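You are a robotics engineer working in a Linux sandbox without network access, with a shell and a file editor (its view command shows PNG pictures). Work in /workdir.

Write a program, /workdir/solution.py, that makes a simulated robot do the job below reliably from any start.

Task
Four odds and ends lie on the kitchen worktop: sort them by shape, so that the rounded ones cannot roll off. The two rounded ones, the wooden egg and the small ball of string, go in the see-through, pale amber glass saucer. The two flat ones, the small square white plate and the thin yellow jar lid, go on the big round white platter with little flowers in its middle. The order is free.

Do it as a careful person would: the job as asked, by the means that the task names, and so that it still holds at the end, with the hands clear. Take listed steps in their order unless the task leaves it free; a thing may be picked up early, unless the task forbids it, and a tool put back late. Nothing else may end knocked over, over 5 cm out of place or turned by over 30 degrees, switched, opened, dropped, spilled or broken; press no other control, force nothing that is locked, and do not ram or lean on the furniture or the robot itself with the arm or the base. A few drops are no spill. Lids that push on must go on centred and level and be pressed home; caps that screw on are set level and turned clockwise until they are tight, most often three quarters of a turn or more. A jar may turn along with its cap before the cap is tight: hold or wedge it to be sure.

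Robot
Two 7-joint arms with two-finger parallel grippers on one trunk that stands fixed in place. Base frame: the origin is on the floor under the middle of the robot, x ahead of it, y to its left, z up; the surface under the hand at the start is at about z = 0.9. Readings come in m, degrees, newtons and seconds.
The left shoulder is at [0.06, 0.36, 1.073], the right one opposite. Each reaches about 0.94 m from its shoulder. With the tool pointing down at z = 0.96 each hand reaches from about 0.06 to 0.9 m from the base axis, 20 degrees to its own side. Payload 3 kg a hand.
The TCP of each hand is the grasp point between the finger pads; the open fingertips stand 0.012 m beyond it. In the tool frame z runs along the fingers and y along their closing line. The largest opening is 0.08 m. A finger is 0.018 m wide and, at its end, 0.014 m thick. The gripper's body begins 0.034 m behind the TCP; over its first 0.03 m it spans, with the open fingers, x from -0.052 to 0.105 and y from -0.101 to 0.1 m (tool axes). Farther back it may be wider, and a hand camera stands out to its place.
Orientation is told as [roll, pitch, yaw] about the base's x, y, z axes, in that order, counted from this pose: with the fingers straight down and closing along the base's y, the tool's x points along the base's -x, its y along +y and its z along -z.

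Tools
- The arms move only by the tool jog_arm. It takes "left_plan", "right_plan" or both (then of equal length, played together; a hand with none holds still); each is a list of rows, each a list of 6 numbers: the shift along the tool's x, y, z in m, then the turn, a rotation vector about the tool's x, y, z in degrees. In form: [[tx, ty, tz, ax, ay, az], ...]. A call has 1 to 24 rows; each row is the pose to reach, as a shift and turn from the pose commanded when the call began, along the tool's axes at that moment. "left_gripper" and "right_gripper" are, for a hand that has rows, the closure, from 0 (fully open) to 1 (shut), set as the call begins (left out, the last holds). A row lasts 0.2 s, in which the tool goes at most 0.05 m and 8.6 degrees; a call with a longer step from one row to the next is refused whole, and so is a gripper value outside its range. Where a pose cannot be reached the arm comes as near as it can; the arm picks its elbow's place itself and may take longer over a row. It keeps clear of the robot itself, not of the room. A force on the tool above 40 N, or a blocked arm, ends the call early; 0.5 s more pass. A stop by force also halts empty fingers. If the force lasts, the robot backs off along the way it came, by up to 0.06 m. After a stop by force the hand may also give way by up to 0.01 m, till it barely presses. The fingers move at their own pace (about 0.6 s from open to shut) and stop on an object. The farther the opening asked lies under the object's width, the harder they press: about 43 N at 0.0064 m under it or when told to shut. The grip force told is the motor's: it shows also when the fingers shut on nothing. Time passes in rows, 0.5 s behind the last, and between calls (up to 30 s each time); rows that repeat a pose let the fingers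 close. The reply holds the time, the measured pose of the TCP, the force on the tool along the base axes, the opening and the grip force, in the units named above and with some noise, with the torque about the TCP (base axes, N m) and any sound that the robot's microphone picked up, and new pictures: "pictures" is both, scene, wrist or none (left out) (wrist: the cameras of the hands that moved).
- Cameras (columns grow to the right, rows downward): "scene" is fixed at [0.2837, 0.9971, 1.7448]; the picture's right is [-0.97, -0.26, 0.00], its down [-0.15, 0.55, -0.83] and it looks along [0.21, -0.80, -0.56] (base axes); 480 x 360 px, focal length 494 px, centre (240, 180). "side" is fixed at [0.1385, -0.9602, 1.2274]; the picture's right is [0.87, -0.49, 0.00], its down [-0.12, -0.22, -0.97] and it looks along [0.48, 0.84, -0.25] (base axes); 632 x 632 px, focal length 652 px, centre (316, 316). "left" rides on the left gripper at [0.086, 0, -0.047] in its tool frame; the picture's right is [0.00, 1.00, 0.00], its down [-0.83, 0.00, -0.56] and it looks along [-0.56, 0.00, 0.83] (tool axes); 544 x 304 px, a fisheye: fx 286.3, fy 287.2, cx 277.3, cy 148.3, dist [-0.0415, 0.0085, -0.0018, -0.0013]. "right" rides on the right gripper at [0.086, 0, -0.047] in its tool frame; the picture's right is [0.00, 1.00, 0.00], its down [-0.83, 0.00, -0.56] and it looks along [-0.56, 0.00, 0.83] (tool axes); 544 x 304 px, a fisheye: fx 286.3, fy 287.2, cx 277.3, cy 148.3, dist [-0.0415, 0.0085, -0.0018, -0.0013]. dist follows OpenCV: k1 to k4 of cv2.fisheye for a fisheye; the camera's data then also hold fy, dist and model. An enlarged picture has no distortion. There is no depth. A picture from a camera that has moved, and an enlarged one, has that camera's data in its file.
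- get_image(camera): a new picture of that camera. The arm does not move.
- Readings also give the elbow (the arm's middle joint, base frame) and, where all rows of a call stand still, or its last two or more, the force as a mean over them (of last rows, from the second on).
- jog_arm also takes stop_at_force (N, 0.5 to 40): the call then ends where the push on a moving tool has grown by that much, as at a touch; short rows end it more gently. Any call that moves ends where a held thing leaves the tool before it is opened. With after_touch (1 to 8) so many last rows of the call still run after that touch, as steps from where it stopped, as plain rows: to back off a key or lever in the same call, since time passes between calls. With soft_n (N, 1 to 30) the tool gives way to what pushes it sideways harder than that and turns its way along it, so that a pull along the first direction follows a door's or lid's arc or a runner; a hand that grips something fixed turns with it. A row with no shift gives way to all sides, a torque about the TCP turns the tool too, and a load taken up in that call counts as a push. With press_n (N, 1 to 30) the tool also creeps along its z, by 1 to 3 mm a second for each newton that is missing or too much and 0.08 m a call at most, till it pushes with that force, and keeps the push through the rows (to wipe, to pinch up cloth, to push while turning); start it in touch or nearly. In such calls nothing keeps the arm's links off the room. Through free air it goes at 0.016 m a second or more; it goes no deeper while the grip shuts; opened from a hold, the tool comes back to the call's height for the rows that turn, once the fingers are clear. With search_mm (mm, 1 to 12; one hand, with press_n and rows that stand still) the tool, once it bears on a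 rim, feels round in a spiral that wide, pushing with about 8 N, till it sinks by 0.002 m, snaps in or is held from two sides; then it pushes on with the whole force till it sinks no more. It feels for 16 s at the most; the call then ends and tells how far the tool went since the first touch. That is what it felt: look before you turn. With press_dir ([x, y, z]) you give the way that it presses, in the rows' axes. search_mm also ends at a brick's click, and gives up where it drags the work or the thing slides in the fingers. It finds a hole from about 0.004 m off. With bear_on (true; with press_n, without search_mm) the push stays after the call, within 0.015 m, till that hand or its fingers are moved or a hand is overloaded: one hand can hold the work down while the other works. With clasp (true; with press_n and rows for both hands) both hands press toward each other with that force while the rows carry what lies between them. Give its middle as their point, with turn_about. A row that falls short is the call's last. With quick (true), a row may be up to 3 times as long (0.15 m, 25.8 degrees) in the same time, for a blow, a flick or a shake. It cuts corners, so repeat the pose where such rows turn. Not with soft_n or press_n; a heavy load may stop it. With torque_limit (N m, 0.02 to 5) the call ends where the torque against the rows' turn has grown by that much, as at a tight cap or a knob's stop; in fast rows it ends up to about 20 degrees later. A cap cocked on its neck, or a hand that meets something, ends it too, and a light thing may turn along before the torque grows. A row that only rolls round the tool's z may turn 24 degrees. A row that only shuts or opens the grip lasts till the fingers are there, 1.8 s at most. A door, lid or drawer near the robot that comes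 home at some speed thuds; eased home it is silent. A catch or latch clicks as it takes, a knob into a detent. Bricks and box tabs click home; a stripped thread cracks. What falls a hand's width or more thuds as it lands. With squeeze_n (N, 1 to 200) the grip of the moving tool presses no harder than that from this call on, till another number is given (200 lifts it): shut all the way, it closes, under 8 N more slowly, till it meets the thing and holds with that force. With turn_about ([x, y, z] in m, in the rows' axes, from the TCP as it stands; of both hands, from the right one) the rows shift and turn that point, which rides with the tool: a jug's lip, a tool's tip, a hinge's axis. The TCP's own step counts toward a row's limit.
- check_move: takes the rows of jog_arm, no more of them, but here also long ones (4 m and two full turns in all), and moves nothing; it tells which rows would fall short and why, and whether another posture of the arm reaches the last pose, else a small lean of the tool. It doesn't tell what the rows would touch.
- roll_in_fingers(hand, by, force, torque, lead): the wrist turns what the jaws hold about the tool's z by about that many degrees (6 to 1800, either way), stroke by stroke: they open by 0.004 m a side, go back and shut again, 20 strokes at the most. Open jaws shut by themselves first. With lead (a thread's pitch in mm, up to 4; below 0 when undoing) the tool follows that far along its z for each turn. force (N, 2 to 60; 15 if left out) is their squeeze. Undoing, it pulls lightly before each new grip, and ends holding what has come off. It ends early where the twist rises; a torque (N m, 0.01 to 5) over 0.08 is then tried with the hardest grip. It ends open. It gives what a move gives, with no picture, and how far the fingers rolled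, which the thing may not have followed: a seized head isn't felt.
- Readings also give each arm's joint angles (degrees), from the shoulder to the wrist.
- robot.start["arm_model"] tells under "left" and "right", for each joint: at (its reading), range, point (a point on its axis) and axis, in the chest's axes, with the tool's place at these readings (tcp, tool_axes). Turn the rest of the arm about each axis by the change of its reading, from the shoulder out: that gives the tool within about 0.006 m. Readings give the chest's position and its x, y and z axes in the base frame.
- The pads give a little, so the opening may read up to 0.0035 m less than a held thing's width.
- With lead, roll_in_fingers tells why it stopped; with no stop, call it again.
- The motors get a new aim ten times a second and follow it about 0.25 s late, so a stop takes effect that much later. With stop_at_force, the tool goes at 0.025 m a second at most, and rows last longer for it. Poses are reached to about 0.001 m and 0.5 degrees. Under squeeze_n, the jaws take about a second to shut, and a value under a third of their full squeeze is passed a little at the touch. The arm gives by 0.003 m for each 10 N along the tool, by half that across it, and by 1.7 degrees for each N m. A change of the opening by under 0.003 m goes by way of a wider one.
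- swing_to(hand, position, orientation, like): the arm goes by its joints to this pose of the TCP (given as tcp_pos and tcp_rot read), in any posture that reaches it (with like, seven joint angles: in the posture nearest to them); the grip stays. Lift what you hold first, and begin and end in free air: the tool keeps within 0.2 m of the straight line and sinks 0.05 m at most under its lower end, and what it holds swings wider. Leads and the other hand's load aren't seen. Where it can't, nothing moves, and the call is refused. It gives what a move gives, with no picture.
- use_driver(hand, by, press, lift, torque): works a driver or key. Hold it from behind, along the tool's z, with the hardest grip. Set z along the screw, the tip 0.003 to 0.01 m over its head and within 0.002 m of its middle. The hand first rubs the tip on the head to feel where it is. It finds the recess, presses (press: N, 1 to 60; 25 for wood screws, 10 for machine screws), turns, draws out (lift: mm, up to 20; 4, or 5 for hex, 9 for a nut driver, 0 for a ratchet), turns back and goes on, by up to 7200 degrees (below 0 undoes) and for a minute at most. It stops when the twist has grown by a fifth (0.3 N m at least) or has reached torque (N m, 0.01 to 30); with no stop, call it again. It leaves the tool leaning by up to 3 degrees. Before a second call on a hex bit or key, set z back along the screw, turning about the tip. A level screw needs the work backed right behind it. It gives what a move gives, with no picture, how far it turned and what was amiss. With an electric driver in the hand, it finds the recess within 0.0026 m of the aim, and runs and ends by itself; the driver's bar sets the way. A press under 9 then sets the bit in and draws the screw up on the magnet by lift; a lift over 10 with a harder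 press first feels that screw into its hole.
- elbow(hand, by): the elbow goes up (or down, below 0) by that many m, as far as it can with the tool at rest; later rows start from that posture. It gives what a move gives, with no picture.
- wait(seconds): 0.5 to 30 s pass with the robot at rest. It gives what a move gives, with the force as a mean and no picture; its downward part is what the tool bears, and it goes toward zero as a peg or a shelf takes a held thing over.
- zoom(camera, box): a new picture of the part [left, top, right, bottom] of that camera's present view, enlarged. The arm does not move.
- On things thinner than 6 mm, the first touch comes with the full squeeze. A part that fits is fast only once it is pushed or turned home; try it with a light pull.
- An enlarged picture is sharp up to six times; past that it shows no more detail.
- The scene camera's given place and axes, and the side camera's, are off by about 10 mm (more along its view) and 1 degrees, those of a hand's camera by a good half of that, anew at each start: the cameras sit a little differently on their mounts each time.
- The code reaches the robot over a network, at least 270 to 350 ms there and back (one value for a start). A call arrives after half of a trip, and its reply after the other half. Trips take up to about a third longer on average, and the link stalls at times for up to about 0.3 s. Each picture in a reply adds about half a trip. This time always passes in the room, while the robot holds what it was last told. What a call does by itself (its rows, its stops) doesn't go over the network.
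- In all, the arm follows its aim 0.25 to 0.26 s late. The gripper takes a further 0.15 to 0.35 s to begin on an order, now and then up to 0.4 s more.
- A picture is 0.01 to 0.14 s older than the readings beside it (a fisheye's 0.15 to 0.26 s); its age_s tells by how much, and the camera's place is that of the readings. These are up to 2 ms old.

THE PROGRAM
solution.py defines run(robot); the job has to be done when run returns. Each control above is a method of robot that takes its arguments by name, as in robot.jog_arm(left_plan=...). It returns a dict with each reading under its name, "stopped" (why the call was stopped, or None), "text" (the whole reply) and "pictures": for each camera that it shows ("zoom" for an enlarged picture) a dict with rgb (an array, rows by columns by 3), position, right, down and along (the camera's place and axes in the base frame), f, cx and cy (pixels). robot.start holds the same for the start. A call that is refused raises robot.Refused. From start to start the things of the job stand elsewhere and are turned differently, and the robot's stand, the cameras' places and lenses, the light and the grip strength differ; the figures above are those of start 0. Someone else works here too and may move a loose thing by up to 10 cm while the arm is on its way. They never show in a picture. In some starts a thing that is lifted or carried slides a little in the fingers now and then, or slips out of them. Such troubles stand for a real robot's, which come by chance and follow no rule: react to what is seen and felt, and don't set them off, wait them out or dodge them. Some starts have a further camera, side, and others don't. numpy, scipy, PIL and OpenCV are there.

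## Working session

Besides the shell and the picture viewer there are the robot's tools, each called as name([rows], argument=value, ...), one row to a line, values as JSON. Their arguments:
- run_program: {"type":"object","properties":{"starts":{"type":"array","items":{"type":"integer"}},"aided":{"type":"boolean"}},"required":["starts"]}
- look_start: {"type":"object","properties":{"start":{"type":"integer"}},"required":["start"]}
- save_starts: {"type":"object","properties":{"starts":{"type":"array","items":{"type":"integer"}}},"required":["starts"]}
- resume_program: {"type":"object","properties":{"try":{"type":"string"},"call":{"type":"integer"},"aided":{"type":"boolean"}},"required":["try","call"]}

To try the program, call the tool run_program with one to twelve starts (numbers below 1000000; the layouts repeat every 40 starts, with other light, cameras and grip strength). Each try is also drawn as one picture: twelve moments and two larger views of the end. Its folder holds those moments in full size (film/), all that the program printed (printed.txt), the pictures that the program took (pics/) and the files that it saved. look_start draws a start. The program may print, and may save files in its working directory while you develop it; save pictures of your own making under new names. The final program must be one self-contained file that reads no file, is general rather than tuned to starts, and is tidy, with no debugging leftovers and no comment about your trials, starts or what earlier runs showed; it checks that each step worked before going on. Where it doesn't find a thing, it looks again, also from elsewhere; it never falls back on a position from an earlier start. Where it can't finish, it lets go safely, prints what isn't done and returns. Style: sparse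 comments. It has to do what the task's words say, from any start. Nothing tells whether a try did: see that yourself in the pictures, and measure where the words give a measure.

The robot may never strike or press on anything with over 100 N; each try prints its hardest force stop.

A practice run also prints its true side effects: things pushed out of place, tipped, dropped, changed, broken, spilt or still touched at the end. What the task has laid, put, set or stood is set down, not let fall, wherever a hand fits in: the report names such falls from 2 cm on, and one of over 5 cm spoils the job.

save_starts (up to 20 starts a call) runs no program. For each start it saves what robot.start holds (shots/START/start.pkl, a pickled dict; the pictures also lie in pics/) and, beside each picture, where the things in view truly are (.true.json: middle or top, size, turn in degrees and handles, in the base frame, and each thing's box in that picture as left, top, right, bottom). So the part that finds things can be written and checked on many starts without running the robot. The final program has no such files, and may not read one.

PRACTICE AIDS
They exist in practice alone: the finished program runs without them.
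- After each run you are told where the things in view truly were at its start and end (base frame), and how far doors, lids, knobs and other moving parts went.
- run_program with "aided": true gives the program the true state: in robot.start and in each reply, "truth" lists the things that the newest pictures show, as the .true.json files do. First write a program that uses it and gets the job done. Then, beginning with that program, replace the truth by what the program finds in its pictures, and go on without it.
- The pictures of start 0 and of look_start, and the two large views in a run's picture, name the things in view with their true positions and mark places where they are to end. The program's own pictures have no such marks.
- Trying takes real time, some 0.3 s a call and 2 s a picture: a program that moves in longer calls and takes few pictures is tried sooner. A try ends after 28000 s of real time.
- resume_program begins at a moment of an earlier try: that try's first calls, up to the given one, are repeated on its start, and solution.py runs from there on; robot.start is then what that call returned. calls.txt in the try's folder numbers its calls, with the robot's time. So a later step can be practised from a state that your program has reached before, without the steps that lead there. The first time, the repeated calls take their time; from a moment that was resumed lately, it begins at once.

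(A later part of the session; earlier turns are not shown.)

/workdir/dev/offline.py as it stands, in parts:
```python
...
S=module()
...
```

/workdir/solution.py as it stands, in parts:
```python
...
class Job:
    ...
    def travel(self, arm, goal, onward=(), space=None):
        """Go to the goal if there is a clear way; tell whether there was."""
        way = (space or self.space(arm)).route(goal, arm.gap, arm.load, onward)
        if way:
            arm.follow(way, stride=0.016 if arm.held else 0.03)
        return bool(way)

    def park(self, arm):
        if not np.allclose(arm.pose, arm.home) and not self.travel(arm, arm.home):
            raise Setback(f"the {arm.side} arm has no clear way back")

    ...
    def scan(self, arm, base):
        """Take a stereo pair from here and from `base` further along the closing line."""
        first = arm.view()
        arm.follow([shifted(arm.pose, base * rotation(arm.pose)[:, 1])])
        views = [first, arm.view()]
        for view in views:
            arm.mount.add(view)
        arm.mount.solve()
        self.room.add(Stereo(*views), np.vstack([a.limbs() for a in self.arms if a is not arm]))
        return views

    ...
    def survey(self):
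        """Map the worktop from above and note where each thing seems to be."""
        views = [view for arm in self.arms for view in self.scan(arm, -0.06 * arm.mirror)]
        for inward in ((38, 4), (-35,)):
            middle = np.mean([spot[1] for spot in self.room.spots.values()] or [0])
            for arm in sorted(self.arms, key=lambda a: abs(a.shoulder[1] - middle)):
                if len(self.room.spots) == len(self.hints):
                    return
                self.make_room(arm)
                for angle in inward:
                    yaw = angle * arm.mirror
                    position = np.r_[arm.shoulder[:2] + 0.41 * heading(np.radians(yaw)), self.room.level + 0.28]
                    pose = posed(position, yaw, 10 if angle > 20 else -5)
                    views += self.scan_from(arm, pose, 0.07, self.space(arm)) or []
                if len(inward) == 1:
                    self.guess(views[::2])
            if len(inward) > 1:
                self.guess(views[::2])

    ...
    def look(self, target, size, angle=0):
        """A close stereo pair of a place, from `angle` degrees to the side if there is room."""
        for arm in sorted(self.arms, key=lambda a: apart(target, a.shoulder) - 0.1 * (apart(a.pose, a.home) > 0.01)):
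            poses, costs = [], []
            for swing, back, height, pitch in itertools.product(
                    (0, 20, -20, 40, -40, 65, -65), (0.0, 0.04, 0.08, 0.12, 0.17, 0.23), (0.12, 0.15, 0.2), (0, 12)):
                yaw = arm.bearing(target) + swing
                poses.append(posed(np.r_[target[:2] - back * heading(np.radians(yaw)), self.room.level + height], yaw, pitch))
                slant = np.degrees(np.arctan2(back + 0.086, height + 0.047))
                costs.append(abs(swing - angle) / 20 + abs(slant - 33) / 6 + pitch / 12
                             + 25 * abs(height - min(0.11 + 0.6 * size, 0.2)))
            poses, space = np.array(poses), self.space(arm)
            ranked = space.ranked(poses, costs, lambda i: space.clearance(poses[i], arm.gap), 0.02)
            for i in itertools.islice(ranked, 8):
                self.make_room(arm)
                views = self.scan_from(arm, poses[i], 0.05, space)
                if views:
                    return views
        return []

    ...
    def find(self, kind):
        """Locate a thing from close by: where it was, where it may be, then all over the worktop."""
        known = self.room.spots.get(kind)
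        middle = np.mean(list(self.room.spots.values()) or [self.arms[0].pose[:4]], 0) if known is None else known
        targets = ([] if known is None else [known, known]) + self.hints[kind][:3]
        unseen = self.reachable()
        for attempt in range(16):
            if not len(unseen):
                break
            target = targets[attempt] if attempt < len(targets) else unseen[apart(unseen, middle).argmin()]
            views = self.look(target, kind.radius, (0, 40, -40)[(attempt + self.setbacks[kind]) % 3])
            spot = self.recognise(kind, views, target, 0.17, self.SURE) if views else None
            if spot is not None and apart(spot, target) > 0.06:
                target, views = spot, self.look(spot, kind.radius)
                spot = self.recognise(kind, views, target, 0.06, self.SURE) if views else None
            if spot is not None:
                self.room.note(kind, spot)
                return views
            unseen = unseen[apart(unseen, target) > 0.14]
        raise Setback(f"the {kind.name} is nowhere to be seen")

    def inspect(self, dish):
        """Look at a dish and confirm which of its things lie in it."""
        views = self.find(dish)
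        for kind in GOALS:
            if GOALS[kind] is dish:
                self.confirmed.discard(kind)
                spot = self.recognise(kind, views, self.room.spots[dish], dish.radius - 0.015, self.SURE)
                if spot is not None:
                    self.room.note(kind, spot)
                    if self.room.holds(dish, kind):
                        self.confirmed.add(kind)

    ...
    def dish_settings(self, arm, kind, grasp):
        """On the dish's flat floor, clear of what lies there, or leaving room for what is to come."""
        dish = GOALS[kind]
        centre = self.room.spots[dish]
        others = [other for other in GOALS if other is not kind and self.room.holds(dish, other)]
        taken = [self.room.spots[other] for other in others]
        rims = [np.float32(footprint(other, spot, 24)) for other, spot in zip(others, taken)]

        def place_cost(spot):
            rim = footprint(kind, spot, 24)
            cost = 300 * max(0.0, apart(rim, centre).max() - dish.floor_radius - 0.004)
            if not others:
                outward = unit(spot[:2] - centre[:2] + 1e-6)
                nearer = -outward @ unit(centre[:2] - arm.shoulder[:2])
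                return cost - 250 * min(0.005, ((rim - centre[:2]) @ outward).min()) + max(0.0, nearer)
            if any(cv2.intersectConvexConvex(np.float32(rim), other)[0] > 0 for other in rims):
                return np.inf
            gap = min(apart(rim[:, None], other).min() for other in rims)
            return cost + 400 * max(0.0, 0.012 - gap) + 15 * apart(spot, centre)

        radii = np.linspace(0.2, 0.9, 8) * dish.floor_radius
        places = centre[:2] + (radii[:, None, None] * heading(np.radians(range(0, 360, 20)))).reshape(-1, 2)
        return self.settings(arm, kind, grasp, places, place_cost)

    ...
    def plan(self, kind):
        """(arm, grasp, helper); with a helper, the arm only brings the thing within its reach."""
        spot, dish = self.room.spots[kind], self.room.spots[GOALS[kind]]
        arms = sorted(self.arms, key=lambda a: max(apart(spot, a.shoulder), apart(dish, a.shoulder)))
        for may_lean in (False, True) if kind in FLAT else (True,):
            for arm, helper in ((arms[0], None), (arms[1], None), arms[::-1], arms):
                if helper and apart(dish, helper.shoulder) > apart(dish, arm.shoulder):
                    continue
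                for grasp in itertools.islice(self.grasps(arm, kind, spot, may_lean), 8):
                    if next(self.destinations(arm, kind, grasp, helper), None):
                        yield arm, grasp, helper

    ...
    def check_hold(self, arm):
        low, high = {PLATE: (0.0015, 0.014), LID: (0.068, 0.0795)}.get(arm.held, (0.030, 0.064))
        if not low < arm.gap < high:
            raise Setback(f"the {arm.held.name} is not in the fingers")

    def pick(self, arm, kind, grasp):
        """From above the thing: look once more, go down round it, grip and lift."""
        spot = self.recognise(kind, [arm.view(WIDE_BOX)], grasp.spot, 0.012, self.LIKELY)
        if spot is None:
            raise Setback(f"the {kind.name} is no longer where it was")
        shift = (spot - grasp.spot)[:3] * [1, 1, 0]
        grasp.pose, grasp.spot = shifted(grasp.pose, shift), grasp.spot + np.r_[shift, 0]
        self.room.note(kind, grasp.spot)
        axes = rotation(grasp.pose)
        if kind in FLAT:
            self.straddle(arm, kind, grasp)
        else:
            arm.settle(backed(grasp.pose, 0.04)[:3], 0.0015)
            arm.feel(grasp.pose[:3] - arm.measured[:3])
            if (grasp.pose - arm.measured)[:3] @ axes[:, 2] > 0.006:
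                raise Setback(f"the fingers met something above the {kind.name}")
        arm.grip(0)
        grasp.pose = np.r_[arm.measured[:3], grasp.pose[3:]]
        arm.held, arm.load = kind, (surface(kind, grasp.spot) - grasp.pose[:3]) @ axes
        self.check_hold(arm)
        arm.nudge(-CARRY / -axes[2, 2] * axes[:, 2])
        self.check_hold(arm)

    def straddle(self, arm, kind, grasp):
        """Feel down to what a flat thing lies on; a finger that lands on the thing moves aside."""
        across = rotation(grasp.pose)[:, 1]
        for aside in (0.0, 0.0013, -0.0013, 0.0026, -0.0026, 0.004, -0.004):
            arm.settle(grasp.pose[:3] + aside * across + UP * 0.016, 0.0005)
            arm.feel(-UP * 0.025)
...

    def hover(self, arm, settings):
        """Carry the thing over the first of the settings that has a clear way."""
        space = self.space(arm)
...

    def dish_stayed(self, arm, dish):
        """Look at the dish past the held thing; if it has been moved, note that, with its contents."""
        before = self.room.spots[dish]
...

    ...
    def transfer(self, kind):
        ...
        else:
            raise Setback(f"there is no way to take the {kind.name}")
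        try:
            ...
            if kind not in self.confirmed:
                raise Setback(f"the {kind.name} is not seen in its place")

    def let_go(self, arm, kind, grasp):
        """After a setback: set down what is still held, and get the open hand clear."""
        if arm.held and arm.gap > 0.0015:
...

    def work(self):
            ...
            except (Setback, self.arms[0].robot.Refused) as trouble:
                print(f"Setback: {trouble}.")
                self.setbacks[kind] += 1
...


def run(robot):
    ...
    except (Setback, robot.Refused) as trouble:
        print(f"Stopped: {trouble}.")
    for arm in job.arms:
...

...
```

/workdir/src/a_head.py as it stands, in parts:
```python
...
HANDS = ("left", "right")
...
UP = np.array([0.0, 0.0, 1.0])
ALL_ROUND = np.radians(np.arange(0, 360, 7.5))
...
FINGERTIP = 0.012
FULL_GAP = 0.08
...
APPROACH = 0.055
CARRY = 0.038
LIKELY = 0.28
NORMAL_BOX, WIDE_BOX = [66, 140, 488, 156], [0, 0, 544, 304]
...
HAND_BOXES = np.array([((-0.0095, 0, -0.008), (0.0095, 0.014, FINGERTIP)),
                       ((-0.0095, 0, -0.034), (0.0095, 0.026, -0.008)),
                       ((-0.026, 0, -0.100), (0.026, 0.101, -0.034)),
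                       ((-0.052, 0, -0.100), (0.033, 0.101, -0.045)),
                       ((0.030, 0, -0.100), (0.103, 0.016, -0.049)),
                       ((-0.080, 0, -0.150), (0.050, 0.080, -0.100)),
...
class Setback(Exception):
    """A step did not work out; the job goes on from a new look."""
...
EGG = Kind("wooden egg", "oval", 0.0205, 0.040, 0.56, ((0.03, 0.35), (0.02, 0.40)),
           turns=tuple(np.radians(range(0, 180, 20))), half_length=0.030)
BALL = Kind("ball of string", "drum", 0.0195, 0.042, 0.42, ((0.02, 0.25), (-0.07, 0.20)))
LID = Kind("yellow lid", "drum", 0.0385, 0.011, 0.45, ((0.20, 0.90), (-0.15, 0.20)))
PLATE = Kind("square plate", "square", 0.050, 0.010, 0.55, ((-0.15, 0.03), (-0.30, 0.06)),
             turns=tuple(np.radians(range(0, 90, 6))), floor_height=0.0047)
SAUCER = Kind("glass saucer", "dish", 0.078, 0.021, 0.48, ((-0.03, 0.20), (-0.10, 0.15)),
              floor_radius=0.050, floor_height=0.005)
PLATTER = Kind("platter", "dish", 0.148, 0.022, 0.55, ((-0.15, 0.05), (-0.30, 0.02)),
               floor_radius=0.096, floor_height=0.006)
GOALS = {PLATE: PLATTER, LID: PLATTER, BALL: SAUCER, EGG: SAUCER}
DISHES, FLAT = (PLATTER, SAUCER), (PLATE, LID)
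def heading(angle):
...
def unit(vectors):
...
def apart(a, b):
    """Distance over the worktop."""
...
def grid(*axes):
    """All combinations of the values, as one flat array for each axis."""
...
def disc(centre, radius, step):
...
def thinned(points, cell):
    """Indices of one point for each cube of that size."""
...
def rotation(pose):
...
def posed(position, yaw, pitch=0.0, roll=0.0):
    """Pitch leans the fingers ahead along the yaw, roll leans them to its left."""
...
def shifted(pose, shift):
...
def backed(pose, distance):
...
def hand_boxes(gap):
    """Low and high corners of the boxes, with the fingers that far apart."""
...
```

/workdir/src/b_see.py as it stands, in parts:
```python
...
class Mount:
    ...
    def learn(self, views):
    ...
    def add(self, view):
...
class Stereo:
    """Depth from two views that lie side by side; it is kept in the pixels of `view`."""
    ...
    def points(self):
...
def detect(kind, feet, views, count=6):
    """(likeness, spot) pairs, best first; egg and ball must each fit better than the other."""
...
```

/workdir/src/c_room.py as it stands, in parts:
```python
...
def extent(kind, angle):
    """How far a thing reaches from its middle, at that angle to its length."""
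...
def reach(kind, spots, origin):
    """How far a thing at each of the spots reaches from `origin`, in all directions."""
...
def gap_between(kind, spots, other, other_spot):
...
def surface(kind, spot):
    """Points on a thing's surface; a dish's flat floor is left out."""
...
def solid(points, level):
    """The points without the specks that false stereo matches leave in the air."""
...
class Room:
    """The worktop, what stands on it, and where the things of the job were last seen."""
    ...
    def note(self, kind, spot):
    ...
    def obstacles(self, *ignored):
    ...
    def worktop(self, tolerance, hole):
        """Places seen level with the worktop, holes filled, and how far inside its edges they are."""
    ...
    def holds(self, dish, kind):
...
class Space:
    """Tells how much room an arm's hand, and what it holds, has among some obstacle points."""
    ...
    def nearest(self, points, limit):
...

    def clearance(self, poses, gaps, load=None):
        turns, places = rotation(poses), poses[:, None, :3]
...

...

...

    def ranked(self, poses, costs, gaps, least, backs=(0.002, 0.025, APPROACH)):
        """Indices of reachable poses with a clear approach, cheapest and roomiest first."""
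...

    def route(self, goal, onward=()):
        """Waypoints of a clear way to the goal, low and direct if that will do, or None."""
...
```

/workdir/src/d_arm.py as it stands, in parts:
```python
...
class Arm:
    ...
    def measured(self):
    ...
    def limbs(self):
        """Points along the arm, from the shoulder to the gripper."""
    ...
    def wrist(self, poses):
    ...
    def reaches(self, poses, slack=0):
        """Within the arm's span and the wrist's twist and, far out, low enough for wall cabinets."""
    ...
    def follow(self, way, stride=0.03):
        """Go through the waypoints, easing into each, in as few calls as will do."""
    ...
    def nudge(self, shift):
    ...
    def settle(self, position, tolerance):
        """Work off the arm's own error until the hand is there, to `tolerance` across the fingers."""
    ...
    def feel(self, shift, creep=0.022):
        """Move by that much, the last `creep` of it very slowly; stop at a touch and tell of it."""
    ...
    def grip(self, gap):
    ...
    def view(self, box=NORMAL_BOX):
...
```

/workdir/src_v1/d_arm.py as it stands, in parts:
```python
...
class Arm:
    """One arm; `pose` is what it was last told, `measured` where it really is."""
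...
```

```bash
cd /workdir && cat > src/e_job.py <<'EOF'

# ---------------------------------------------------------------------------------- planning

@dataclass
class Grasp:
    kind: Kind
    spot: np.ndarray
    pose: np.ndarray
    gap: float

    def carried(self, feet, turns, lean_shares):
        """Hand poses and spots once the thing is turned by `turns` degrees and put at `feet`."""
        spin = np.exp(1j * np.radians(turns))
        offset = self.pose[:3] - self.spot[:3]
        aside, lean = complex(*offset[:2]) * spin, complex(*self.pose[4:]) * spin * lean_shares
        positions = feet + np.c_[aside.real, aside.imag, np.full(len(feet), offset[2])]
        return (np.c_[positions, self.pose[3] + turns, lean.real, lean.imag],
                np.c_[feet, self.spot[3] + np.radians(turns)])


def grasps(space, kind, spot, may_lean):
    """The ways to take a thing from above, best first; the square plate is pinched by its rim."""
    bearing, turn = space.arm.bearing(spot), np.degrees(spot[3])
    yaws = (turn if len(kind.turns) > 1 else bearing) + np.arange(-450, 450, 90 if kind is PLATE else 15)
    yaw, pitch, roll, offset = grid(yaws, (0, 10, -10, 18, -18, 25, -25, 31, -31, 37, -37) if may_lean else 0,
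                                    0 if kind in FLAT else (0, 9, -9, 18, -18),
                                    (0.0475, -0.0475) if kind is PLATE else 0.0)
    costs = abs(yaw - bearing) / 70 + abs(pitch) / 12 + abs(roll) / (3 if kind is BALL else 6)
    if kind in FLAT:
        lean = np.radians(abs(pitch))
        height = kind.floor_height + FINGERTIP * np.cos(lean) + 0.0095 * np.sin(lean) + 0.002
        gaps = np.full(len(yaw), 0.026 if kind is PLATE else FULL_GAP)
    else:
        askew = np.radians(yaw - turn) * (kind is EGG)
        height = np.full(len(yaw), kind.height / 2 + 0.002)
        gaps = np.minimum(2 * extent(kind, askew + np.pi / 2) + 0.02, FULL_GAP)
        costs += 4 * abs(np.sin(2 * askew)) + 3 * np.sin(askew) ** 2
    aside = offset[:, None] * heading(np.radians(yaw + 90))
    poses = posed(spot[:3] + np.c_[aside, height], yaw, pitch, roll)
    return (Grasp(kind, spot, poses[i], gaps[i]) for i in space.ranked(poses, costs, gaps, 0.003))


def settings(space, grasp, feet, place_costs):
    """(hand pose, spot) for the ways to set a grasped thing down at one of the feet, best first."""
    lean = np.linalg.norm(grasp.pose[4:])
    shares = 1 if grasp.kind in FLAT or not lean else (1, 0.6, 0.2)
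    index, turns, shares = grid(np.arange(len(feet)), np.arange(-330, 331, 15), shares)
    poses, spots = grasp.carried(feet[index], turns, shares)
    costs = (place_costs(spots) + abs(turns) / 60 + abs(poses[:, 3] - space.arm.bearing(spots)) / 120
             + (1 - shares) * lean / (3 if grasp.kind is BALL else 8))
    return ((poses[i], spots[i]) for i in space.ranked(poses, costs, grasp.gap, 0.002))


def dish_settings(room, space, grasp):
    """On the dish's flat floor, clear of what lies there, or leaving room for what is to come."""
    kind, dish = grasp.kind, GOALS[grasp.kind]
    centre = room.spots[dish]
    others = [other for other in GOALS if other is not kind and room.holds(dish, other)]

    def place_costs(spots):
        rim = reach(kind, spots, centre)
        costs = 300 * np.maximum(0, rim.max(1) - dish.floor_radius - 0.004)
        if others:
            gap = np.min([gap_between(kind, spots, other, room.spots[other]) for other in others], 0)
            costs += 400 * np.maximum(0, 0.012 - gap) + 15 * apart(spots, centre)
            costs[gap < 0] = np.inf
        else:
            nearer = unit(spots[:, :2] - centre[:2]) @ unit(space.arm.shoulder[:2] - centre[:2])
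            costs += 250 * np.maximum(-0.005, rim.min(1)) + np.maximum(0, nearer)
        return np.where(rim.max(1) < dish.radius - 0.012, costs, np.inf)

    radii, angles = grid(np.linspace(0.2, 0.9, 8) * dish.floor_radius, ALL_ROUND[::3])
    places = centre[:2] + radii[:, None] * heading(angles)
    return settings(space, grasp, room.feet(kind, places), place_costs)


def free_settings(room, space, grasp, users):
    """On bare worktop near the thing, well inside its edges and within the users' reach."""
    size = extent(grasp.kind, ALL_ROUND).max()
    places, inside = room.worktop(0.005, 0.04)
    feet = room.feet(grasp.kind, places)
    around = cKDTree(space.points[:, :2], balanced_tree=False).query(places, distance_upper_bound=0.2)[0]
    usable = (feet[:, 2] == room.level) & (inside > size + 0.02) & (around > size + 0.012)
    for arm in users:
        usable &= (apart(feet, arm.shoulder) > 0.35) & (apart(feet, arm.shoulder) < 0.76)
    costs = (100 * np.maximum(0, size + 0.045 - around) + 100 * np.maximum(0, size + 0.05 - inside)
             + 6 * apart(feet, grasp.spot))
    best = np.flatnonzero(usable)[np.argsort(costs[usable])]
    best = best[np.sort(thinned(feet[best], 0.02))][:40]
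    return settings(space, grasp, feet[best], lambda spots: np.repeat(costs[best], len(spots) // max(len(best), 1)))


# ----------------------------------------------------------------------------------- the job

class Job:
    def __init__(self, robot):
        self.arms = [Arm(robot, side) for side in HANDS]
        self.room = Room()
        self.hints = {kind: [] for kind in (*DISHES, *GOALS)}
        self.setbacks = Counter()
        self.inspected, self.current, self.confirmed = set(), set(), set()

    # Moving

    def space(self, arm, *ignored):
        return Space(arm, self.room.obstacles(arm.held, *ignored), self.room.level)

    def travel(self, space, goal, onward=()):
        """Go to the goal if there is a clear way; tell whether there was."""
        way = space.route(goal, onward)
        if way:
            space.arm.follow(way, stride=0.016 if space.arm.held else 0.03)
        return bool(way)

    def park(self, arm):
        if not arm.parked and not self.travel(self.space(arm), arm.home):
            raise Setback(f"the {arm.side} arm has no clear way back")

    def make_room(self, arm):
        for other in self.arms:
            if other is not arm:
                self.park(other)

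    # Looking

    def scan(self, arm, base):
        """Take a stereo pair from here and from `base` further along the closing line."""
        first = arm.view()
        arm.follow([shifted(arm.pose, base * rotation(arm.pose)[:, 1])])
        views = [first, arm.view()]
        arm.mount.learn(views)
        self.room.add(Stereo(*views), np.vstack([a.limbs() for a in self.arms if a is not arm]))
        return views

    def scan_from(self, space, pose, base):
        side = base / 2 * rotation(pose)[:, 1]
        ends = np.array([shifted(pose, -side), shifted(pose, side)])
        if space.arm.reaches(ends, slack=1).all() and space.clearance(ends, space.arm.gap).min() > 0.015:
            self.make_room(space.arm)
            if self.travel(space, ends[0], ends[1:]):
                return self.scan(space.arm, base)
        return []

    def overview(self, arm, inward, pitch):
        yaw = inward * arm.mirror
        position = np.r_[arm.shoulder[:2] + 0.41 * heading(np.radians(yaw)), self.room.level + 0.28]
        return self.scan_from(self.space(arm), posed(position, yaw, pitch), 0.07)[:1]

    def survey(self):
        """Map the worktop from above and note where each thing seems to be."""
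        views = [self.scan(arm, -0.06 * arm.mirror)[0] for arm in self.arms]
        for arm in self.arms:
            views += self.overview(arm, 38, 10) + self.overview(arm, 4, -5)
        self.guess(views)
        for arm in sorted(self.arms, key=lambda a: apart(a.shoulder, self.middle())):
            if len(self.room.spots) < len(self.hints):
                views += self.overview(arm, -35, -5)
                self.guess(views)

    def middle(self):
        return np.mean([spot[:2] for spot in self.room.spots.values()] or [(0.6, 0.0)], 0)

    def reachable(self):
        places = self.room.worktop(0.03, 0.075)[0]
        return places[np.min([apart(places, arm.shoulder) for arm in self.arms], 0) < 0.95]

    def guess(self, views):
        places = self.reachable()
        for kind in self.hints:
            if kind not in self.room.spots:
                found = detect(kind, self.room.feet(kind, places), views, 12 if kind in (EGG, BALL) else 5)
                self.hints[kind] = [spot for value, spot in found if value > LIKELY]
                if found and found[0][0] > kind.sure:
                    self.room.note(kind, self.hints[kind].pop(0))

    def look(self, target, size, angle=0):
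        """A close stereo pair of a place, from `angle` degrees to the side if there is room."""
        swing, back, height, pitch = grid((0, 20, -20, 40, -40, 65, -65), (0, 0.04, 0.08, 0.12, 0.17, 0.23),
                                          (0.12, 0.15, 0.2), (0, 12))
        slant = np.degrees(np.arctan2(back + 0.086, height + 0.047))
        costs = (abs(swing - angle) / 20 + abs(slant - 33) / 6 + pitch / 12
                 + 25 * abs(height - min(0.11 + 0.6 * size, 0.2)))
        for arm in sorted(self.arms, key=lambda a: apart(target, a.shoulder) + 0.1 * a.parked):
            yaw, space = arm.bearing(target) + swing, self.space(arm)
            places = target[:2] - back[:, None] * heading(np.radians(yaw))
            poses = posed(np.c_[places, self.room.level + height], yaw, pitch)
            for i in islice(space.ranked(poses, costs, arm.gap, 0.02, backs=[0]), 12):
                views = self.scan_from(space, poses[i], 0.05)
                if views:
                    return views
        return []

    def recognise(self, kind, views, near, radius):
        """The thing's spot in the views, or None; a fair likeness will do where it is known to be."""
        known = self.room.spots.get(kind)
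        for value, spot in detect(kind, self.room.feet(kind, disc(near, radius, 0.003)), views):
            if value > kind.sure or (value > LIKELY and known is not None and apart(spot, known) < 0.008):
                return spot
        return None

    def find(self, kind):
        """Locate a thing from close by: where it was, where it may be, then all over the worktop."""
        known = self.room.spots.get(kind)
        targets = ([] if known is None else [known, known]) + self.hints[kind][:3]
        middle, unseen = self.middle() if known is None else known, self.reachable()
        for attempt in range(16):
            if not len(unseen):
                break
            target = targets.pop(0) if targets else unseen[apart(unseen, middle).argmin()]
            views = self.look(target, kind.radius, (0, 40, -40)[(attempt + self.setbacks[kind]) % 3])
            spot = self.recognise(kind, views, target, 0.16)
            if spot is not None and apart(spot, target) > 0.06:
                self.room.note(kind, spot)
                views = self.look(spot, kind.radius)
                spot = self.recognise(kind, views, spot, 0.12)
            if spot is not None:
                self.room.note(kind, spot)
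                return views
            unseen = unseen[apart(unseen, target) > 0.13]
        raise Setback(f"the {kind.name} is nowhere to be seen")

    def inspect(self, dish):
        """Look at a dish and confirm which of its things lie in it."""
        things = [kind for kind in GOALS if GOALS[kind] is dish]
        self.confirmed -= set(things)
        views = self.find(dish)
        for kind in things:
            spot = self.recognise(kind, views, self.room.spots[dish], dish.radius - 0.015)
            if spot is not None:
                self.room.note(kind, spot)
                if self.room.holds(dish, kind):
                    self.confirmed.add(kind)
        self.inspected.add(dish)
        self.current.add(dish)

    # Choosing

    def destinations(self, space, grasp, helper):
        if not helper:
            return dish_settings(self.room, space, grasp)
        theirs = self.space(helper, grasp.kind)
        options = islice(free_settings(self.room, space, grasp, (space.arm, helper)), 200)
        return ((pose, spot) for pose, spot in options
                if next(grasps(theirs, grasp.kind, spot, may_lean=False), None))

    def plans(self, kind):
        """(arm, grasp, helper); with a helper, the arm only brings the thing within its reach."""
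        spot, dish = self.room.spots[kind], self.room.spots[GOALS[kind]]
        near, far = sorted(self.arms, key=lambda a: apart(dish, a.shoulder))
        direct = sorted(self.arms, key=lambda a: max(apart(spot, a.shoulder), apart(dish, a.shoulder)))
        for may_lean in (False, True) if kind in FLAT else (True,):
            for arm, helper in [(arm, None) for arm in direct] + [(far, near)]:
                if helper and next(grasps(self.space(helper, kind), kind, spot, may_lean=False), None):
                    continue
                space = self.space(arm, kind)
                for grasp in islice(grasps(space, kind, spot, may_lean), 10):
                    if next(self.destinations(space, grasp, helper), None):
                        yield arm, grasp, helper

    # Handling

    def check_hold(self, arm):
        low, high = {PLATE: (0.0015, 0.014), LID: (0.068, 0.0795)}.get(arm.held, (0.030, 0.064))
        if not low < arm.gap < high:
            raise Setback(f"the {arm.held.name} is not in the fingers")

    def pick(self, arm, grasp):
        """From above the thing: look once more, go down round it, grip and lift."""
        kind, axes = grasp.kind, rotation(grasp.pose)
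        spot = self.recognise(kind, [arm.view(WIDE_BOX)], grasp.spot, 0.11)
        if spot is not None:
            self.room.note(kind, spot)
        if spot is None or apart(spot, grasp.spot) > 0.01:
            raise Setback(f"the {kind.name} is no longer where it was")
        grasp.pose[:2] += spot[:2] - grasp.spot[:2]
        grasp.spot = np.r_[spot[:2], grasp.spot[2:]]
        self.current.clear()
        if kind in FLAT:
            self.straddle(arm, grasp)
        else:
            arm.settle(backed(grasp.pose, APPROACH)[:3], 0.002)
            arm.feel(grasp.pose[:3] - arm.measured[:3], creep=0.008)
            if (grasp.pose - arm.measured)[:3] @ axes[:, 2] > 0.006:
                raise Setback(f"the fingers met something above the {kind.name}")
        arm.grip(0)
        arm.held, arm.load = kind, (surface(kind, grasp.spot) - grasp.pose[:3]) @ axes
        self.check_hold(arm)
        arm.nudge(CARRY * axes[:, 2] / axes[2, 2])
        self.check_hold(arm)

    def straddle(self, arm, grasp):
        """Feel down to what a flat thing lies on; a finger that lands on the thing moves aside."""
        across = rotation(grasp.pose)[:, 1]
        for aside in (0.0, 0.0013, -0.0013, 0.0026, -0.0026, 0.004, -0.004):
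            arm.settle(grasp.pose[:3] + aside * across + UP * 0.016, 0.0006 if grasp.kind is LID else 0.002)
            arm.feel(UP * (grasp.pose[2] - 0.007 - arm.measured[2]))
            if arm.measured[2] < grasp.pose[2] + 0.0045:
                arm.nudge(UP * 0.001)
                return
            arm.nudge(UP * 0.005)
        raise Setback(f"the fingers do not get down round the {grasp.kind.name}")

    def hover(self, space, options):
        """Carry the thing over the first of the settings that has a clear way."""
        for pose, spot in islice(options, 12):
            above = shifted(pose, UP * (self.room.level + CARRY - spot[2]))
            if self.travel(space, above, [pose]):
                self.check_hold(space.arm)
                return pose, spot
        raise Setback(f"there is no clear way to set the {space.arm.held.name} down")

    def dish_stayed(self, arm, dish):
        """Look at the dish past the held thing; if it has been moved, note that, with its contents."""
        before = self.room.spots[dish]
        spot = self.recognise(dish, [arm.view(WIDE_BOX)], before, 0.12)
        if spot is None or apart(spot, before) < 0.008:
            return True
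        for kind in [kind for kind in GOALS if self.room.holds(dish, kind)] + [dish]:
            self.room.note(kind, self.room.spots[kind] + (spot - before) * [1, 1, 0, 0])
        return False

    def set_down(self, arm, grasp, pose, spot):
        arm.settle(np.r_[pose[:2], arm.measured[2]], 0.002)
        arm.feel(UP * (pose[2] - 0.01 - arm.measured[2]))
        self.check_hold(arm)
        if arm.measured[2] > pose[2] + 0.02:
            raise Setback(f"something is in the way under the {grasp.kind.name}")
        self.room.note(grasp.kind, spot)
        self.release(arm, grasp.gap)

    def release(self, arm, gap):
        arm.held = arm.load = None
        arm.grip(gap)
        arm.follow([backed(arm.pose, APPROACH)], stride=0.01)

    def let_go(self, arm, grasp):
        """After a setback: set down what is still held, and get the open hand clear."""
        if arm.held:
            arm.grip(0)
        if arm.held and arm.gap > 0.0015:
            try:
                arm.nudge(UP * max(0.0, grasp.pose[2] + CARRY - arm.pose[2]))
                space = self.space(arm)
                self.set_down(arm, grasp, *self.hover(space, free_settings(self.room, space, grasp, [arm])))
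                return
            except Setback:
                if arm.held and arm.gap > 0.0015:
                    arm.feel(UP * (grasp.pose[2] - 0.01 - arm.measured[2]))
        if arm.held:
            self.room.note(arm.held, np.r_[arm.measured[:2], grasp.spot[2:]])
        arm.held = arm.load = None
        if arm.pose[2] < grasp.pose[2] + APPROACH / 2:
            self.release(arm, grasp.gap)

    def transfer(self, kind):
        """Take a thing to its dish or, if no arm can do that alone, to where the other arm can."""
        dish = GOALS[kind]
        self.find(kind)
        if self.room.holds(dish, kind):
            self.inspect(dish)
            if kind in self.confirmed:
                return
        for arm, grasp, helper in islice(self.plans(kind), 10):
            self.make_room(arm)
            if abs(arm.gap - grasp.gap) > 0.002:
                arm.grip(grasp.gap)
            if self.travel(self.space(arm), backed(grasp.pose, APPROACH), [grasp.pose]):
                break
        else:
            raise Setback(f"there is no way to take the {kind.name}")
        try:
            self.pick(arm, grasp)
            for _ in range(3):
                space = self.space(arm)
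                pose, spot = self.hover(space, self.destinations(space, grasp, helper))
                if helper or self.dish_stayed(arm, dish):
                    break
            self.set_down(arm, grasp, pose, spot)
        except Setback:
            self.let_go(arm, grasp)
            raise
        if not helper:
            self.inspect(dish)
            if kind not in self.confirmed:
                raise Setback(f"the {kind.name} is not seen in its place")

    def work(self):
        self.survey()
        for _ in range(40):
            left = [kind for kind in GOALS if kind not in self.confirmed and self.setbacks[kind] < 6]
            unchecked = [dish for dish in DISHES if dish not in self.current and self.setbacks[dish] < 2]
            if left:
                kind = min(left, key=lambda k: self.setbacks[k] // 2)
                kind = kind if GOALS[kind] in self.inspected else GOALS[kind]
            elif unchecked:
                kind = unchecked[0]
            else:
                return
            try:
                (self.inspect if kind in DISHES else self.transfer)(kind)
            except Setback as trouble:
                print(f"Setback: {trouble}.")
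                self.setbacks[kind] += 1
                if kind in DISHES:
                    self.setbacks.update({thing: 3 for thing in GOALS if GOALS[thing] is kind})


def run(robot):
    job = Job(robot)
    for step in (job.work, *(lambda arm=arm: job.park(arm) for arm in job.arms)):
        try:
            step()
        except (Setback, robot.Refused) as trouble:
            print(f"Stopped: {trouble}.")
    for kind, dish in GOALS.items():
        if kind in job.confirmed:
            print(f"Done: the {kind.name} lies in its place, the {dish.name}.")
        else:
            print(f"NOT done: the {kind.name} is not seen in its place, the {dish.name}.")
EOF
cat > dev/t_plan.py <<'EOF'
import sys; sys.path.insert(0,'/workdir/dev')
from offline import *
r=lambda a,n=3:np.round(a,n).tolist()
verbose='-v' in sys.argv
cloud=[a for a in sys.argv[1:] if a.endswith('.pkl')]
for s in [int(a) for a in sys.argv[1:] if a.isdigit()] or range(40):
    J,T=job(s,*cloud)
    J.room.raised=S.solid(J.room.raised,0.9)
    t0=time.process_time(); out=[]
    for a in J.arms: a.pose=a.home
    todo=list(S.GOALS); fails=0
    while todo and fails<3:
        k=todo[0]
        ok=False
        for arm,g,helper in S.islice(J.plans(k),10):
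            arm.pose=arm.home; arm.reading=dict(arm.reading); arm.reading[arm.side+'_finger_gap']=g.gap
            if J.space(arm).route(S.backed(g.pose,S.APPROACH)): ok=True; break
        if not ok:
            out.append(f'NO {k.name}'); todo.append(todo.pop(0)); fails+=1; continue
        c=J.space(arm,k).clearance(g.pose[None],g.gap)[0]
        ax=S.rotation(g.pose)
        arm.held,arm.load=k,(S.surface(k,g.spot)-g.pose[:3])@ax
        arm.pose=S.shifted(g.pose,S.CARRY*ax[:,2]/ax[2,2])
        sp=J.space(arm); way=None
        for pose,spot in S.islice(J.destinations(sp,g,helper),12):
            way=sp.route(S.shifted(pose,S.UP*(0.9+S.CARRY-spot[2])))
            if way: break
        arm.held=arm.load=None
        if not way:
            out.append(f'NOWAY {k.name}'); todo.append(todo.pop(0)); fails+=1; continue
        c2=sp.clearance(pose[None],g.gap)[0]
        hi=max(w[2] for w in way)-arm.pose[2]
        J.room.note(k,spot)
        lean=np.linalg.norm(g.pose[4:])
        out.append(f"{k.name.split()[0][:3]}:{arm.side[0]}{'*' if helper else ''} y{g.pose[3]:.0f} l{lean:.0f} c{c*1000:.0f}/{c2*1000:.0f}"+(f" up{hi*1000:.0f}" if hi>0.005 else '')+(f" l{np.linalg.norm(pose[4:]):.0f}" if abs(np.linalg.norm(pose[4:])-lean)>1 else '')+(f" {r(spot[:2]-(0 if helper else J.room.spots[S.GOALS[k]][:2]))}" if verbose else ''))
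        if not helper: todo.pop(0)
    print(s,' | '.join(out),f'{time.process_time()-t0:.1f}s',flush=True)
EOF
python3 dev/t_plan.py -v 0 1 10
```

```text
0 squ:r y0 l0 c23/25 [0.0, -0.038] | yel:l* y-7 l0 c25/25 [0.608, 0.163] | yel:r y44 l0 c25/13 [0.0, 0.058] | bal:r y183 l32 c5/7 up20 [0.023, -0.01] | woo:r y-4 l9 c13/3 up50 [-0.028, 0.011] 16.0s
1 squ:l y-45 l0 c25/25 [0.0, -0.038] | yel:l y47 l0 c25/12 up50 [0.0, 0.058] | bal:l y-9 l0 c25/7 up50 [0.023, 0.01] | woo:l y-44 l0 c25/0 up20 [-0.023, -0.01] 10.5s
10 squ:r y0 l0 c25/25 [0.0, -0.038] | yel:l* y-7 l0 c25/25 [0.608, 0.163] | yel:r y44 l0 c25/13 up20 [0.0, 0.058] | NO ball of string | woo:r y95 l0 c25/5 up50 [0.0, 0.025] | NO ball of string | NO ball of string 13.2s
```

```bash
cd /workdir && python3 - <<'EOF'
p='/workdir/src/a_head.py'; s=open(p).read()
s=s.replace("GOALS = {PLATE: PLATTER, LID: PLATTER, BALL: SAUCER, EGG: SAUCER}","GOALS = {PLATE: PLATTER, LID: PLATTER, EGG: SAUCER, BALL: SAUCER}")
open(p,'w').write(s)
p='/workdir/src/e_job.py'; s=open(p).read()
s=s.replace('''    gap: float

    def carried''','''    gap: float

    @property
    def release_gap(self):
        return self.gap if self.kind in FLAT else self.gap - 0.008

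    def carried''')
s=s.replace("space.ranked(poses, costs, grasp.gap, 0.002)","space.ranked(poses, costs, grasp.release_gap, 0.002)")
s=s.replace('''        self.room.note(grasp.kind, spot)
        self.release(arm, grasp.gap)''','''        self.room.note(grasp.kind, spot)
        self.release(arm, grasp.release_gap)''')
open(p,'w').write(s)
EOF
sed -i 's/c2=sp.clearance(pose\[None\],g.gap)/c2=sp.clearance(pose[None],g.release_gap)/' dev/t_plan.py
python3 -m cProfile -s tottime dev/t_plan.py -v 0 1 | head -30 | cut -c1-220
```

```text
0 squ:r y0 l0 c23/25 [0.0, -0.038] | yel:l* y-7 l0 c25/25 [0.608, 0.163] | yel:r y44 l0 c25/13 [0.0, 0.058] | woo:r y-4 l9 c13/6 up20 [0.0, 0.025] | bal:r y183 l32 c5/7 [-0.025, -0.025] 16.1s
1 squ:l y-45 l0 c25/25 [0.0, -0.038] | yel:l y47 l0 c25/12 up50 [0.0, 0.058] | woo:l y-44 l0 c25/7 [0.018, -0.018] | bal:l y-9 l0 c25/5 up50 [-0.032, 0.013] 11.6s
         817897 function calls (800143 primitive calls) in 27.299 seconds

   Ordered by: internal time

   ncalls  tottime  percall  cumtime  percall filename:lineno(function)
      797   13.955    0.018   21.543    0.027 sol:569(clearance)
    13201    4.929    0.000    4.929    0.000 {method 'reduce' of 'numpy.ufunc' objects}
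     3313    1.316    0.000    1.316    0.000 sol:109(rotation)
      461    1.176    0.003    1.215    0.003 sol:442(extent)
     2652    0.766    0.000    3.523    0.001 _linalg.py:2623(norm)
      820    0.641    0.001    0.721    0.001 sol:566(nearest)
      801    0.594    0.001    0.594    0.001 {method 'nonzero' of 'numpy.ndarray' objects}
       41    0.404    0.010    0.955    0.023 sol:520(clutter)
     2924    0.254    0.000    0.254    0.000 {built-in method builtins.abs}
       41    0.239    0.006    0.373    0.009 sol:562(__init__)
      518    0.215    0.000    0.553    0.001 sol:88(apart)
      797    0.136    0.000    0.136    0.000 {method 'at' of 'numpy.ufunc' objects}
      122    0.134    0.001    1.340    0.011 sol:450(reach)
        4    0.118    0.030    0.118    0.030 {built-in method _pickle.load}
        2    0.108    0.054    0.157    0.079 sol:863(free_settings)
      505    0.105    0.000    0.105    0.000 {built-in method marshal.loads}
    91/88    0.103    0.001    0.115    0.001 {built-in method _imp.create_dynamic}
       81    0.084    0.001   21.321    0.263 sol:592(ranked)
       42    0.056    0.001    0.056    0.001 {built-in method builtins.compile}
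     1023    0.043    0.000    0.062    0.000 _stride_tricks_impl.py:340(_broadcast_to)
     1627    0.042    0.000    0.076    0.000 sol:121(shifted)
      862    0.042    0.000    0.565    0.001 sol:685(wrist)
     1642    0.041    0.000    0.096    0.000 _function_base_impl.py:5473(insert)
```

```bash
cd /workdir && python3 - <<'EOF'
p='/workdir/src/c_room.py'; s=open(p).read()
old=s[s.index('    def clearance(self, poses, gaps, load=None):'):s.index('    def route(self, goal')]
new='''    def distances(self, poses, gaps):
        """From the hand at each pose to the nearest point, up to AMPLE."""
        middles = backed(poses, 0.11)[:, :3]
        around = (self.points > middles.min(0) - 0.21) & (self.points < middles.max(0) + 0.21)
        axes = np.float32(rotation(poses).transpose(0, 2, 1))
        local = axes @ self.points[around.all(1)].T - axes @ np.float32(poses[:, :3, None])
        local[:, 1] = abs(local[:, 1])
        boxes = np.float32(HAND_BOXES)[..., None]
        close = (local > boxes.min((0, 1)) - self.AMPLE) & (local < boxes.max((0, 1)) + self.AMPLE)
        which, point = np.nonzero(close.all(1))
        from_tcp = np.ascontiguousarray(local[which, :, point].T)
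        from_finger = from_tcp - np.float32(np.outer((0, 0.5, 0), gaps[which]))
        squares = [((points - np.clip(points, *box)) ** 2).sum(0)
                   for points, box in zip([from_finger] * 2 + [from_tcp] * len(boxes), boxes)]
        distances = np.full(len(poses), self.AMPLE)
        np.minimum.at(distances, which, np.sqrt(np.min(squares, 0), dtype=float))
        return distances

    def clearance(self, poses, gaps, load=None):
        gaps, turns = np.broadcast_to(gaps, len(poses)), rotation(poses)
        low, high = hand_boxes(gaps)
        up = turns[:, None, 2].copy()
        up[..., 1] = -abs(up[..., 1])
        lowest = poses[:, 2:3] - self.level + np.minimum(low * up, high * up).sum(2)
        rooms = [self.distances(poses, gaps), lowest[:, 2:].min(1),
                 self.nearest(self.arm.wrist(poses), 0.12) - 0.085]
        if load is not None:
            held = load @ turns.transpose(0, 2, 1) + poses[:, None, :3]
            rooms.append(self.nearest(held, self.AMPLE).min(1))
        return np.where(lowest[:, :2].min(1) > 0, np.min(rooms, 0), 0)

    def ranked(self, poses, costs, gaps, least):
        """Indices of reachable poses with enough clearance, cheapest and roomiest first."""
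        gaps = np.broadcast_to(gaps, len(poses))
        order = np.argsort(costs)[:np.isfinite(costs).sum()]
        order = order[self.arm.reaches(poses[order])][:1200] if len(order) else order
        waiting = []
        for first in range(0, len(order), 40):
            some = order[first:first + 40]
            while waiting and waiting[0][0] <= costs[some[0]]:
                yield heapq.heappop(waiting)[1]
            rooms = self.clearance(poses[some], gaps[some])
            for i, room in zip(some[rooms >= least], rooms[rooms >= least]):
                heapq.heappush(waiting, (costs[i] + 8 * (1 - room / self.AMPLE) ** 2, i))
        while waiting:
            yield heapq.heappop(waiting)[1]

    def approachable(self, poses, costs, gaps, least):
        """As ranked, but only poses that the hand can also come to, and leave, along its fingers."""
        gaps, backs = np.broadcast_to(gaps, len(poses)), np.linspace(0, APPROACH, 5)[1:, None]
        for i in self.ranked(poses, costs, gaps, least):
            if self.clearance(backed(poses[i], backs), gaps[i]).min() >= least:
                yield i

'''
s=s.replace(old,new); open(p,'w').write(s)
p='/workdir/src/e_job.py'; s=open(p).read()
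s=s.replace("space.ranked(poses, costs, gaps, 0.003)","space.approachable(poses, costs, gaps, 0.003)").replace("space.ranked(poses, costs, grasp.release_gap, 0.002)","space.approachable(poses, costs, grasp.release_gap, 0.002)").replace(", 0.02, backs=[0])",", 0.02)")
open(p,'w').write(s)
EOF
python3 -m cProfile -s tottime dev/t_plan.py -v 0 1 | head -16 | cut -c1-220
```

```text
0 squ:r y0 l0 c23/25 [0.0, -0.038] | yel:l* y-7 l0 c25/25 [0.608, 0.163] | yel:r y44 l0 c25/13 [0.0, 0.058] | woo:r y-4 l9 c13/6 up20 [0.0, 0.025] | bal:r y183 l32 c5/7 [-0.025, -0.025] 6.5s
1 squ:l y-45 l0 c25/25 [0.0, -0.038] | yel:l y47 l0 c25/12 up50 [0.0, 0.058] | woo:l y-44 l0 c25/7 [0.018, -0.018] | bal:l y-9 l0 c25/5 up50 [-0.032, 0.013] 3.7s
         777888 function calls (760131 primitive calls) in 9.266 seconds

   Ordered by: internal time

   ncalls  tottime  percall  cumtime  percall filename:lineno(function)
      322    1.734    0.005    2.981    0.009 sol:569(distances)
      461    1.180    0.003    1.223    0.003 sol:442(extent)
     8920    1.036    0.000    1.036    0.000 {method 'reduce' of 'numpy.ufunc' objects}
     1511    0.833    0.001    0.833    0.001 sol:109(rotation)
       41    0.426    0.010    1.008    0.025 sol:520(clutter)
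      345    0.315    0.001    0.345    0.001 sol:566(nearest)
      326    0.254    0.001    0.254    0.001 {method 'nonzero' of 'numpy.ndarray' objects}
       41    0.251    0.006    0.386    0.009 sol:562(__init__)
      518    0.226    0.000    0.584    0.001 sol:88(apart)
```

```bash
cd /workdir && python3 dev/t_plan.py
```

```text
0 squ:r y0 l0 c23/25 | yel:l* y-7 l0 c25/25 | yel:r y44 l0 c25/13 | woo:r y-4 l9 c13/6 up20 | bal:r y183 l32 c5/7 6.3s
1 squ:l y-45 l0 c25/25 | yel:l y47 l0 c25/12 up50 | woo:l y-44 l0 c25/7 | bal:l y-9 l0 c25/5 up50 3.7s
2 squ:r y15 l0 c25/25 | yel:l* y-7 l0 c25/25 | yel:r y44 l0 c25/13 | woo:r y45 l0 c25/7 | bal:r y-27 l18 c6/4 up20 5.9s
3 squ:r y90 l0 c25/25 | yel:l* y-15 l0 c25/25 | yel:r y44 l0 c25/13 | woo:r y42 l0 c21/7 | bal:r y57 l10 c25/5 up20 6.2s
4 squ:r y4 l0 c25/25 | yel:l* y-6 l0 c25/25 | yel:r y44 l0 c25/13 up20 | woo:r y-50 l0 c22/6 | bal:r y11 l10 c21/4 up50 6.6s
5 squ:r y0 l0 c25/25 | yel:r y53 l0 c25/14 up20 | woo:r y83 l0 c25/7 up20 | bal:r y38 l31 c8/5 3.5s
6 squ:r y90 l0 c25/25 up20 | yel:r y44 l0 c25/13 | woo:r y-27 l9 c18/7 | bal:r y-44 l25 c5/4 up50 4.4s
7 squ:r y0 l0 c20/25 | yel:l* y-12 l0 c25/25 | yel:r y44 l0 c25/13 up20 | woo:r y-18 l0 c15/6 | bal:r y58 l0 c25/4 up50 5.8s
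8 squ:r y90 l0 c25/25 | yel:l* y-49 l0 c25/25 | yel:r y44 l0 c25/13 | woo:r y66 l9 c18/6 | bal:r y-44 l25 c9/6 up50 6.2s
9 squ:r y90 l0 c25/25 up20 | yel:l* y-13 l0 c25/25 | yel:r y44 l0 c25/13 up20 | woo:r y16 l0 c18/7 | bal:r y-36 l13 c14/6 up50 6.1s
10 squ:r y0 l0 c25/25 | yel:l* y-7 l0 c25/25 | yel:r y44 l0 c25/13 up20 | woo:r y95 l0 c25/6 up50 | NO ball of string | NO ball of string | NO ball of string 5.5s
11 squ:r y90 l0 c25/25 | yel:l* y-18 l0 c25/25 | yel:r y38 l0 c25/10 | woo:r y191 l37 c5/3 | bal:r y23 l25 c8/6 up20 6.3s
12 squ:r y0 l0 c23/25 up20 | yel:r y41 l0 c25/11 up20 | woo:r y80 l0 c25/7 | bal:r y10 l18 c18/4 up20 4.2s
13 squ:r y90 l0 c25/25 up20 | yel:l* y-9 l0 c25/25 | yel:r y44 l0 c25/13 | woo:r y-4 l0 c8/7 | bal:r y12 l10 c8/4 up20 6.2s
14 squ:r y3 l0 c25/25 | yel:l* y-8 l0 c25/25 | yel:r y46 l0 c25/13 up20 | woo:r y10 l0 c25/7 | bal:r y75 l18 c24/4 6.0s
15 squ:r y90 l0 c25/25 up20 | yel:r y45 l0 c25/14 | woo:r y-1 l0 c8/7 | bal:r y11 l10 c22/4 up20 4.4s
16 squ:r y90 l0 c25/25 | yel:l* y-9 l0 c25/25 | yel:r y44 l0 c25/13 | woo:r y71 l0 c25/7 | bal:r y-12 l27 c4/7 up20 5.9s
17 squ:r y0 l0 c25/25 | yel:l* y-10 l0 c25/25 | yel:r y45 l0 c21/14 up20 | woo:r y0 l0 c24/7 | bal:r y72 l18 c19/4 up20 5.6s
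18 squ:r y90 l0 c25/25 up20 | yel:r y17 l0 c17/13 up20 | woo:r y-5 l0 c15/6 | bal:r y71 l0 c25/4 up20 2.9s
19 squ:r y90 l0 c25/25 up20 | yel:r y35 l0 c25/11 | woo:r y-81 l0 c25/4 | bal:r y57 l10 c21/7 up20 3.6s
20 squ:r y90 l0 c25/25 up20 | yel:l* y-8 l0 c25/25 | yel:r y44 l0 c25/13 up20 | woo:r y90 l9 c24/6 | bal:r y11 l0 c22/7 up20 5.4s
21 squ:r y0 l0 c24/25 up20 | yel:l* y-11 l0 c25/25 | yel:r y44 l0 c25/13 up20 | woo:r y64 l0 c21/6 up20 | bal:r y44 l0 c22/4 6.0s
22 squ:r y0 l0 c25/25 | yel:r y22 l0 c25/13 | woo:r y194 l31 c8/7 up20 | bal:r y11 l0 c25/5 up20 4.3s
23 squ:r y90 l0 c25/25 up20 | yel:l* y-15 l0 c25/25 | yel:r y40 l0 c25/11 | woo:r y38 l0 c19/7 | bal:r y-6 l25 c21/4 up20 6.4s
24 squ:l y17 l0 c25/25 up20 | yel:l y64 l0 c25/12 up20 | woo:l y2 l10 c20/8 | bal:l y4 l0 c25/6 up50 3.6s
25 squ:r y90 l0 c25/25 up20 | yel:l* y-12 l0 c25/25 | yel:r y44 l0 c25/13 | woo:r y36 l0 c15/7 | bal:r y46 l10 c25/5 up20 6.2s
26 squ:r y-10 l0 c25/25 | yel:r y42 l0 c25/11 | woo:r y52 l0 c25/7 | bal:r y57 l0 c25/4 up20 3.4s
27 squ:r y90 l0 c25/25 | yel:l* y-12 l0 c25/25 | yel:r y44 l0 c25/13 | woo:r y-75 l0 c14/7 | bal:r y6 l10 c25/5 up50 6.6s
28 squ:r y0 l0 c22/25 | yel:l* y-12 l0 c25/21 | yel:r y21 l0 c25/10 | woo:r y50 l0 c19/5 up20 | bal:r y22 l0 c25/5 5.7s
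29 squ:r y90 l0 c25/25 up20 | yel:r y40 l0 c25/11 up20 | woo:r y96 l0 c25/4 | bal:r y11 l10 c13/5 up20 4.7s
30 squ:r y90 l0 c25/25 up20 | yel:l* y-6 l0 c25/25 | yel:r y44 l0 c25/13 up20 | woo:r y95 l0 c25/3 | bal:r y58 l10 c23/5 6.6s
31 squ:r y90 l0 c25/25 up20 | yel:l* y-5 l0 c23/25 | yel:r y44 l0 c25/13 | woo:r y70 l0 c25/7 up20 | bal:r y57 l10 c23/4 6.3s
32 squ:r y4 l0 c25/25 | yel:l* y-5 l0 c25/25 | yel:r y23 l0 c25/13 | woo:r y-30 l0 c16/7 up50 | NO ball of string | NO ball of string | NO ball of string 5.5s
33 squ:r y0 l0 c25/25 up20 | yel:l* y-17 l0 c25/25 | yel:r y43 l0 c25/12 up20 | woo:r y43 l0 c25/7 | bal:r y5 l10 c25/4 up20 5.8s
34 squ:r y90 l0 c25/25 up20 | yel:r y42 l0 c25/12 | woo:r y60 l0 c21/3 | bal:r y22 l10 c24/6 up20 4.0s
35 squ:r y90 l0 c25/25 | yel:l* y-7 l0 c25/25 | yel:r y38 l0 c25/10 | woo:r y90 l13 c17/6 | bal:r y9 l18 c22/6 up20 6.6s
36 squ:r y0 l0 c25/25 up20 | yel:l* y-3 l0 c23/25 | yel:r y8 l0 c22/10 up20 | woo:r y7 l9 c13/7 | bal:r y76 l18 c20/9 up20 6.5s
37 squ:l y-45 l0 c25/25 | yel:l y70 l0 c21/11 up20 | woo:l y87 l10 c20/8 up20 | bal:l y61 l0 c21/5 3.7s
38 squ:r y90 l0 c25/25 up20 | yel:r y43 l0 c25/13 | woo:r y-7 l0 c8/7 | bal:r y42 l10 c25/5 up20 4.2s
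39 squ:r y0 l0 c25/25 | yel:r y45 l0 c25/14 up20 | woo:r y66 l0 c25/3 up50 | bal:r y58 l18 c15/6 4.2s
```

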